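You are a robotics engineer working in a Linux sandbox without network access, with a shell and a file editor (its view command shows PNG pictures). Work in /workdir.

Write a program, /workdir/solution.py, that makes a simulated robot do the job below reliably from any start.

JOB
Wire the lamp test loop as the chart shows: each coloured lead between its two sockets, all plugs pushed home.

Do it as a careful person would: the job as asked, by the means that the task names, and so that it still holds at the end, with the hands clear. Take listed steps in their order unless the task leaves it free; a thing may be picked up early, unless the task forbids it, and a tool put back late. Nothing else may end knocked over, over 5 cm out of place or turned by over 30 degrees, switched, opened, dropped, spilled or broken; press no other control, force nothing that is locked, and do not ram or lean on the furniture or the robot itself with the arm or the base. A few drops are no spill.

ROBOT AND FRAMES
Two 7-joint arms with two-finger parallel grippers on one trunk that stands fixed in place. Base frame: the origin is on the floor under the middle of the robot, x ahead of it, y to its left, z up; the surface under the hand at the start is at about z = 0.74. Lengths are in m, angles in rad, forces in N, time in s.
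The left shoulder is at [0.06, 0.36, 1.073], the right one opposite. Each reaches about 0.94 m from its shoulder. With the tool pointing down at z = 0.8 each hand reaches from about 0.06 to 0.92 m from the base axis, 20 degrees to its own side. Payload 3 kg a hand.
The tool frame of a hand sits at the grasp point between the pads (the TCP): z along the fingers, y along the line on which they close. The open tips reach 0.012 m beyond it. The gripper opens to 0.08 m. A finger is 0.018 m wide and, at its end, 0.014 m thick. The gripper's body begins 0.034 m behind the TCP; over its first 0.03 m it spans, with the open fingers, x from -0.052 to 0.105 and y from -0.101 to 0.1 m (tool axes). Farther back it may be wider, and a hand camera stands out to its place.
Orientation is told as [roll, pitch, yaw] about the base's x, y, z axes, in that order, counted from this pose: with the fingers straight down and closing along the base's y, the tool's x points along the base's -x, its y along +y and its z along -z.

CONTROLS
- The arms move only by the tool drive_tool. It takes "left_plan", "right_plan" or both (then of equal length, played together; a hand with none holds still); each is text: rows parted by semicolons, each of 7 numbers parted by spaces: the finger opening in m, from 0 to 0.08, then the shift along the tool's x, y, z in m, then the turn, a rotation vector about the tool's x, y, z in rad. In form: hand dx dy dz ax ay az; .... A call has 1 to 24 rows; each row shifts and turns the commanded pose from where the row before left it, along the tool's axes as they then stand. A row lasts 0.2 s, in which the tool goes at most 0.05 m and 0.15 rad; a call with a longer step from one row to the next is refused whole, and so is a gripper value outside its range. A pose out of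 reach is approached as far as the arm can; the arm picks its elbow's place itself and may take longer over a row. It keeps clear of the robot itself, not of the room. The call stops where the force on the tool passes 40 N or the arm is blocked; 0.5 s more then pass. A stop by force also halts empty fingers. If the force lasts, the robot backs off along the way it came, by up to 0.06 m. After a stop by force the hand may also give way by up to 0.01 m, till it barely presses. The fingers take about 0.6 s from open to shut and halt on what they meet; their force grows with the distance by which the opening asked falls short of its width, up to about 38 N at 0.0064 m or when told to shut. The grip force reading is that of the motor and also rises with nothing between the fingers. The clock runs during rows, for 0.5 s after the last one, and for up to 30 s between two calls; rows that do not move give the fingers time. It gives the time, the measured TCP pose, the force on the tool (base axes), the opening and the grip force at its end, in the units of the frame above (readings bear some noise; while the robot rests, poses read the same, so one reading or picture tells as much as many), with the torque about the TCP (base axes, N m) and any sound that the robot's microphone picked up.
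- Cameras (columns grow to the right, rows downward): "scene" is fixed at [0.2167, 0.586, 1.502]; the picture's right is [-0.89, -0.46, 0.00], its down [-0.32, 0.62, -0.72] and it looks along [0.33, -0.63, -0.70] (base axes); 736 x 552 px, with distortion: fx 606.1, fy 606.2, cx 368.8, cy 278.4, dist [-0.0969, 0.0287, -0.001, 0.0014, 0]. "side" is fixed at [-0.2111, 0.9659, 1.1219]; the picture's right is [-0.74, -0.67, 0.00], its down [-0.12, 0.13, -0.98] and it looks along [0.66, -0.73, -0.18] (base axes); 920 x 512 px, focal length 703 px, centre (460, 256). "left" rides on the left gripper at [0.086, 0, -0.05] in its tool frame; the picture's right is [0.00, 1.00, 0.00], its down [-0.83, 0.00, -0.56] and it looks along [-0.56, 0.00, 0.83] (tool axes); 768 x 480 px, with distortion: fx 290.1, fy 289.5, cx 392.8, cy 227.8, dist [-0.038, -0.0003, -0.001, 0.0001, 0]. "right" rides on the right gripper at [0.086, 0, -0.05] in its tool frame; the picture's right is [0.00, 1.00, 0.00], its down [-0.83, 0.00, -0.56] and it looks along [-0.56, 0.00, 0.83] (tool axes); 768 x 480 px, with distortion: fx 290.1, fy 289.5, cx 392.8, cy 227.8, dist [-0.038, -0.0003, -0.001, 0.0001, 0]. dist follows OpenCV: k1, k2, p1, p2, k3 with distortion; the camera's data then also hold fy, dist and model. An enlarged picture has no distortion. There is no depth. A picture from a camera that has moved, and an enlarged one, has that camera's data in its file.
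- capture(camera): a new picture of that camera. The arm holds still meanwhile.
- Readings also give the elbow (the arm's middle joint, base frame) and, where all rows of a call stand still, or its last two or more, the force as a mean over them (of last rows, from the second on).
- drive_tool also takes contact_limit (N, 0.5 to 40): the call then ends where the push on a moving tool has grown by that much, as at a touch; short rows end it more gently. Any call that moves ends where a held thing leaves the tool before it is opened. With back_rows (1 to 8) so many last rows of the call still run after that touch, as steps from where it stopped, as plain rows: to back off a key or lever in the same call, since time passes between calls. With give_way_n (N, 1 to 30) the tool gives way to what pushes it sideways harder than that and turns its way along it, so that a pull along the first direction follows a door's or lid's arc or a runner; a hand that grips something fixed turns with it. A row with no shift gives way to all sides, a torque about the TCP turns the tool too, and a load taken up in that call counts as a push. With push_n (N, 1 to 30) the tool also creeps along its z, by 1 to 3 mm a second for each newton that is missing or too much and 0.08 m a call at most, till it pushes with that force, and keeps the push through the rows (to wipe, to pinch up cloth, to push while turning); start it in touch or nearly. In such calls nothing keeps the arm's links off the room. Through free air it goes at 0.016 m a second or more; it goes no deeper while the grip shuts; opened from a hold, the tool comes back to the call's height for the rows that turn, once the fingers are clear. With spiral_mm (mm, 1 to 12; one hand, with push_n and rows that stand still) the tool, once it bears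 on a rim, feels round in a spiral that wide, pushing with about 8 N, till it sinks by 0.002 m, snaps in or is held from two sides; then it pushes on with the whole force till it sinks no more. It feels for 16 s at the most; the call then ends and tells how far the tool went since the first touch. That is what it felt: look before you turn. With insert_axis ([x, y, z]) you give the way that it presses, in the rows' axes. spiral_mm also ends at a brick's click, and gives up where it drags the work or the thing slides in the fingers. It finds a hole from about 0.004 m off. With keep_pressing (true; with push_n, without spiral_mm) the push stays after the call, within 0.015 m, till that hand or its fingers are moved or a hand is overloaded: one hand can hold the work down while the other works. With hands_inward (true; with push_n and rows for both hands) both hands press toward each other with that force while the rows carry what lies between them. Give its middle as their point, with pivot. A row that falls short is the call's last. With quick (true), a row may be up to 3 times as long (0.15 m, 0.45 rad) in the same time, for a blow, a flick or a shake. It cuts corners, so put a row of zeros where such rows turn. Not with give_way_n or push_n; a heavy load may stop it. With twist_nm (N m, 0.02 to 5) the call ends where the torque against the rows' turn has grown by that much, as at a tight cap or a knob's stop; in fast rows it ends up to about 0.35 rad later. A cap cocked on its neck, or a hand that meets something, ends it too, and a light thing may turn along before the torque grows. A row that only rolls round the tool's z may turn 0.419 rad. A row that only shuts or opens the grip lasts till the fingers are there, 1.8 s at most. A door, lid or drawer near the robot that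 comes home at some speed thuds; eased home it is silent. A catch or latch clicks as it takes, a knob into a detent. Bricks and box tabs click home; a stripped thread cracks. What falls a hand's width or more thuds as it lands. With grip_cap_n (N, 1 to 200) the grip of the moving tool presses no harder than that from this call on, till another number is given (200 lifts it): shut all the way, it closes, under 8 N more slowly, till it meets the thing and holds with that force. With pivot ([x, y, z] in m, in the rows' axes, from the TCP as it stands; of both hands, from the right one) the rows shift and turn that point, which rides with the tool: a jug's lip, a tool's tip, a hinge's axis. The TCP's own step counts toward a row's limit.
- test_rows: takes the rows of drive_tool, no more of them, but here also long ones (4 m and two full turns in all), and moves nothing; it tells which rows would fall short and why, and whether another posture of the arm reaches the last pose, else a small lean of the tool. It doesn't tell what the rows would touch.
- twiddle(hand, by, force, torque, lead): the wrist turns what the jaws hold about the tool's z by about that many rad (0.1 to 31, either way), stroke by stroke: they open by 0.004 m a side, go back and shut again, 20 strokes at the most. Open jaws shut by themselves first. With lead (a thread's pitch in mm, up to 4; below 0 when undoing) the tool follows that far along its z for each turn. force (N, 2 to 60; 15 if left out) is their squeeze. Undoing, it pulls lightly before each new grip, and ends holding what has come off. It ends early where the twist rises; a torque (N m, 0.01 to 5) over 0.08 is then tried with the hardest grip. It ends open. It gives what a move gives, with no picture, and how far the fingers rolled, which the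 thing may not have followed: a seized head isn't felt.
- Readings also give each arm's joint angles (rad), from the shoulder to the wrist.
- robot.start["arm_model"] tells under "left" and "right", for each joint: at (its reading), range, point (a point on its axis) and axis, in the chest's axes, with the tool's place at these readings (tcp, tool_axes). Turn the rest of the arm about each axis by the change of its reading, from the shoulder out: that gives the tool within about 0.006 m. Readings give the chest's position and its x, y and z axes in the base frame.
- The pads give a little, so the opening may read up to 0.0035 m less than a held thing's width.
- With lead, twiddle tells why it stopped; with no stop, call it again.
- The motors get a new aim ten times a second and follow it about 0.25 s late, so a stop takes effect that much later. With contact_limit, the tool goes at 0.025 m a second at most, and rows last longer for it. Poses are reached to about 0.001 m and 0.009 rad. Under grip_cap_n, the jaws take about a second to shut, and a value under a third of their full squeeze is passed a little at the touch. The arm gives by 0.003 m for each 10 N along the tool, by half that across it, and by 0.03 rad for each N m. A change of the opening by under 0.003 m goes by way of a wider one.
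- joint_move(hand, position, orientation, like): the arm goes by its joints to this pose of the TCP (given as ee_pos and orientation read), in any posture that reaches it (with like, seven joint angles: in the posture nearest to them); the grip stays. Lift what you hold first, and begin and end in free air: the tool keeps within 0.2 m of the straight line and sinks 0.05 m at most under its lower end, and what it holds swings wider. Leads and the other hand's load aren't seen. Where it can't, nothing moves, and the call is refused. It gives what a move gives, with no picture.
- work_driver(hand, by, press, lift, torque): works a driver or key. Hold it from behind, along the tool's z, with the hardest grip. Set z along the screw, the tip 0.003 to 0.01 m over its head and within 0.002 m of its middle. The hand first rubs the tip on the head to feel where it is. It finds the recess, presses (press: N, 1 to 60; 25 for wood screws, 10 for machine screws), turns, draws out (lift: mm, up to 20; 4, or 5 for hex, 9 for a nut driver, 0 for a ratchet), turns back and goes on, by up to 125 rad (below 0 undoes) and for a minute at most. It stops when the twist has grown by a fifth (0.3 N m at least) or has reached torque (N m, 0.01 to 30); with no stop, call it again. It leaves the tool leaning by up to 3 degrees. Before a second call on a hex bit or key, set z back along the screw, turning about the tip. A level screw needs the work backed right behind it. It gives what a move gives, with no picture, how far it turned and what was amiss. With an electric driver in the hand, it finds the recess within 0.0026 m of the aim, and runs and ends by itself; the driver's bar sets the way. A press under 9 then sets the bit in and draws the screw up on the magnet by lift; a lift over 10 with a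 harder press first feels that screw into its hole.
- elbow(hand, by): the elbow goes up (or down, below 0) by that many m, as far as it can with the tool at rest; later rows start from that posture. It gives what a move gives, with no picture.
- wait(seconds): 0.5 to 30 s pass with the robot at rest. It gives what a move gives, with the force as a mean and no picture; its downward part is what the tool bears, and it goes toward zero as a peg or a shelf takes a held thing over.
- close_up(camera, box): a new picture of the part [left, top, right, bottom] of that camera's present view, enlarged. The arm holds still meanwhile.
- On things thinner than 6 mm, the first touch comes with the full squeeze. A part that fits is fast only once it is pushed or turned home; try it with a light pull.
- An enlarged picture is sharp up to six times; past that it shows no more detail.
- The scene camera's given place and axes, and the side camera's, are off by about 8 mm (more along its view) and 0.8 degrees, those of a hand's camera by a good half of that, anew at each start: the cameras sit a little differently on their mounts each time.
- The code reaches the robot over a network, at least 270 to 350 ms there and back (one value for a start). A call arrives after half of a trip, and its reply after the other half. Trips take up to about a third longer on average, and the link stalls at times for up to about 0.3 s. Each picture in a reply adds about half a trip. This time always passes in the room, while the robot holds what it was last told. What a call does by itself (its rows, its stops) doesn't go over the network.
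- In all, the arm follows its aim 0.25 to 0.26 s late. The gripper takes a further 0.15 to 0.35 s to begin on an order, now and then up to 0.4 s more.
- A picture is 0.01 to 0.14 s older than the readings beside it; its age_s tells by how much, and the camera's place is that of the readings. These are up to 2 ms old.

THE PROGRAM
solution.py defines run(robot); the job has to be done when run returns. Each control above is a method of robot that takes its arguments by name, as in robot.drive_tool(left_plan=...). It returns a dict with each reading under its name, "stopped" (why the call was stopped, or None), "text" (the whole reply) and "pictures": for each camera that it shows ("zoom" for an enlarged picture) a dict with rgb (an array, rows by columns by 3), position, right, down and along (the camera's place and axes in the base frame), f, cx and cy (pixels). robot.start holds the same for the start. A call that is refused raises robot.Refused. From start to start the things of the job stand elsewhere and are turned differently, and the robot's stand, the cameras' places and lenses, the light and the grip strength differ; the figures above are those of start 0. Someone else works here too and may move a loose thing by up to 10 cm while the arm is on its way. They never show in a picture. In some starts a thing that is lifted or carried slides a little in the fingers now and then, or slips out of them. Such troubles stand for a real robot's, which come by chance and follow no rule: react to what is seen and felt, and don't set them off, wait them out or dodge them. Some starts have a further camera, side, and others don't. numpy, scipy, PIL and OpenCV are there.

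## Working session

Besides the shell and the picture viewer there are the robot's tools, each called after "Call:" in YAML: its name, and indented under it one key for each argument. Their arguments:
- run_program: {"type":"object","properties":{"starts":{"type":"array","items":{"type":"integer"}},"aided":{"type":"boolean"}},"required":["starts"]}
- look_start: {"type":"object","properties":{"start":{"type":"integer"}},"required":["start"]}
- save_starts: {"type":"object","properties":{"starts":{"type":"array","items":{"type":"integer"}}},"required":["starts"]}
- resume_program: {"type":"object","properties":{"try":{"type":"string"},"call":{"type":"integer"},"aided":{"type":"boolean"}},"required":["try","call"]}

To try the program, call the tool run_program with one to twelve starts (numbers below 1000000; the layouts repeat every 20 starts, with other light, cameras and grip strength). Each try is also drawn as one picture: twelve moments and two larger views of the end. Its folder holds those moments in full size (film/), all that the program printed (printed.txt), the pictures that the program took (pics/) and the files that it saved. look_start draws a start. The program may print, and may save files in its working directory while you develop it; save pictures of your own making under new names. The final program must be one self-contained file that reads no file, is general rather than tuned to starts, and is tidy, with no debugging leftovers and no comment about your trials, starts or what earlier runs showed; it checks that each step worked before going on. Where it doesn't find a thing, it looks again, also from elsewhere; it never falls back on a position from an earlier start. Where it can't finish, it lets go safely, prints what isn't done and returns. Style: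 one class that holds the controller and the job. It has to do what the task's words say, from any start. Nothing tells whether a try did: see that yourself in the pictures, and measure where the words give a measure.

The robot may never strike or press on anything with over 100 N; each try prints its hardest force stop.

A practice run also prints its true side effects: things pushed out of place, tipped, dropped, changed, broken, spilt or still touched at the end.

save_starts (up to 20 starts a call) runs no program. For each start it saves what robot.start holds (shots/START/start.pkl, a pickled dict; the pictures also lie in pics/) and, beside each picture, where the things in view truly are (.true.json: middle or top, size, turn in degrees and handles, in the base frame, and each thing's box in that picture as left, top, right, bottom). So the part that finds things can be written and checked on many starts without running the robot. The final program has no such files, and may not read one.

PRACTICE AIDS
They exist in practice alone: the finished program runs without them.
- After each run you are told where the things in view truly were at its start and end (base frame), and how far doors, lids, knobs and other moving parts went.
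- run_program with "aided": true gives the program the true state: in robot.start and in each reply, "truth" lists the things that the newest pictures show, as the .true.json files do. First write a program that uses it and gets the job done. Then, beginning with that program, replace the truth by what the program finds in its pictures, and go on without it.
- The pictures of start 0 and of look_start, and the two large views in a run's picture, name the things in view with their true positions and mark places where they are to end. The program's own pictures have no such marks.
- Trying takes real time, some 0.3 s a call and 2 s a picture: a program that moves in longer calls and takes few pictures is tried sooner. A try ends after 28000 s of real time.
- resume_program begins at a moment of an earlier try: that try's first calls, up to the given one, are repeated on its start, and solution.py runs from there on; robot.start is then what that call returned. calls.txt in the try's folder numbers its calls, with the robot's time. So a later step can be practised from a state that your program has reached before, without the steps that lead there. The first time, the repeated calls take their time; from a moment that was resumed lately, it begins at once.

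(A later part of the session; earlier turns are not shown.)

View /workdir/tmp/m.png

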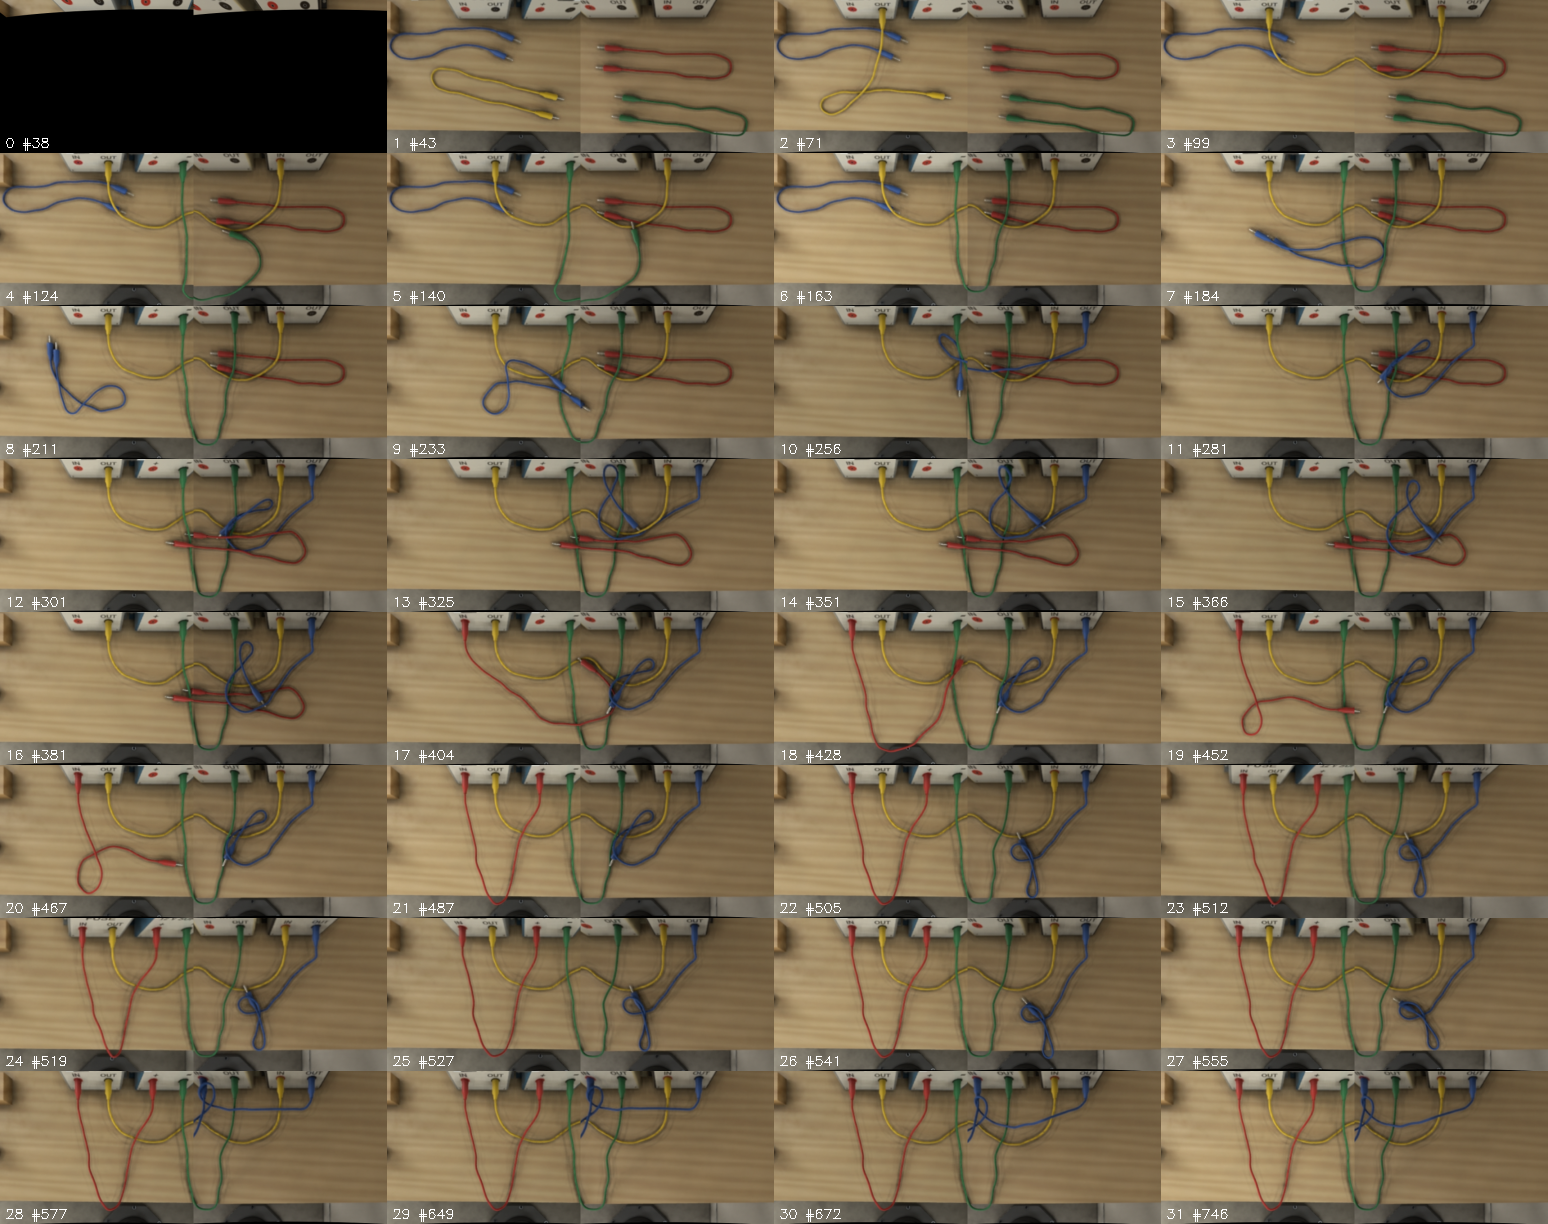

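```bash
cd /workdir && md5sum solution.py runs/031_start121/solution.py; grep -n -E "^(import|from|class) " solution.py; grep -c -i -E "open\(|pickle|truth|debug|trial" solution.py; awk 'length>100' solution.py | wc -l
```

```text
c80b9158fe5fc648ef7e86b817d8261c  solution.py
c80b9158fe5fc648ef7e86b817d8261c  runs/031_start121/solution.py
2:from functools import cache
3:from itertools import product
4:from types import SimpleNamespace
6:import cv2
7:import numpy as np
8:from scipy.ndimage import map_coordinates
9:from scipy.optimize import least_squares
10:from scipy.spatial.transform import Rotation
533:class Wiring:
0
0
```

View /workdir/runs/031_start121/film.png

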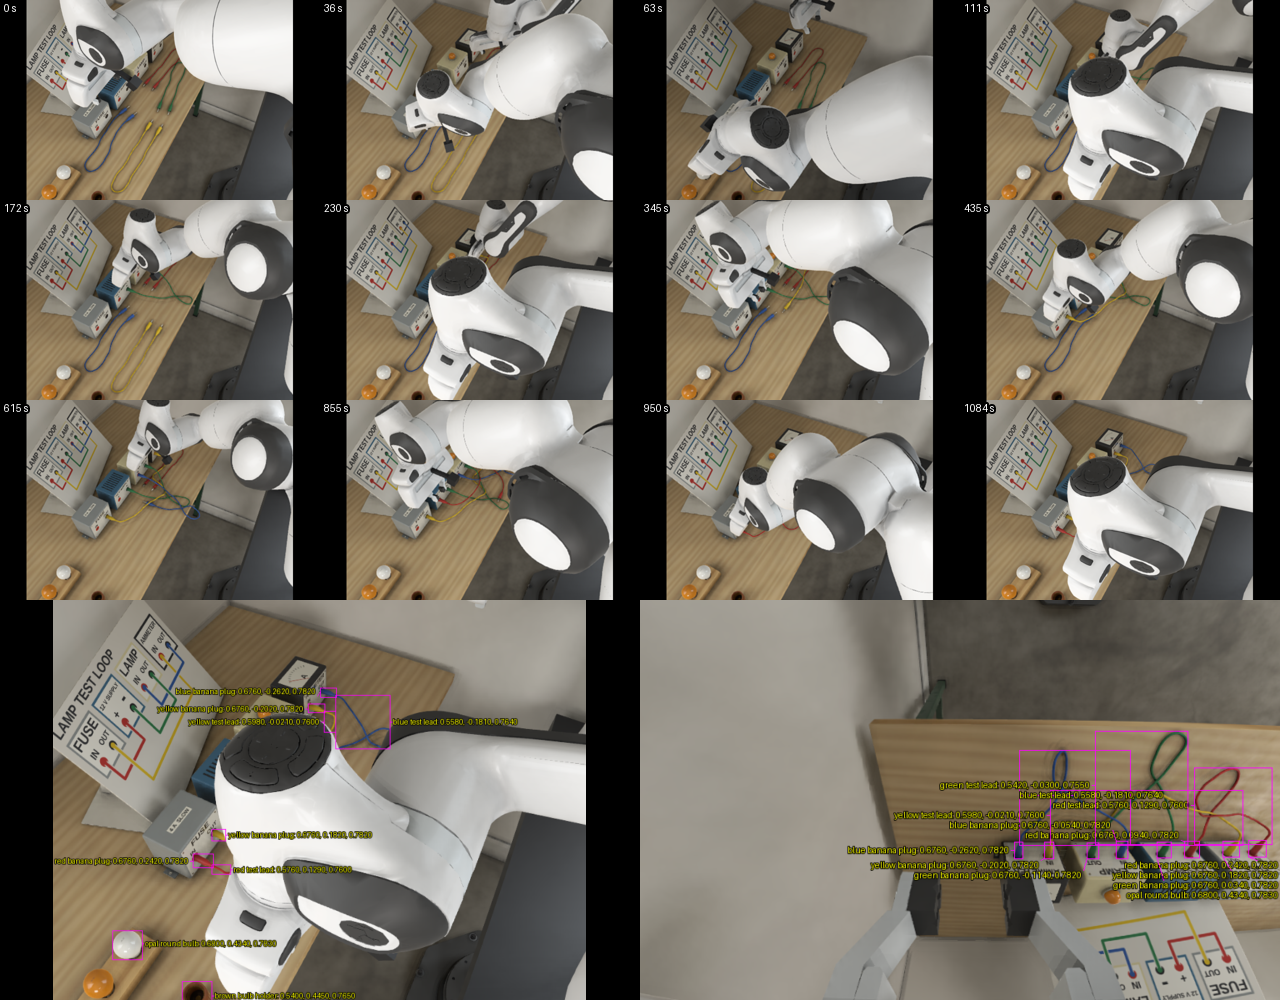

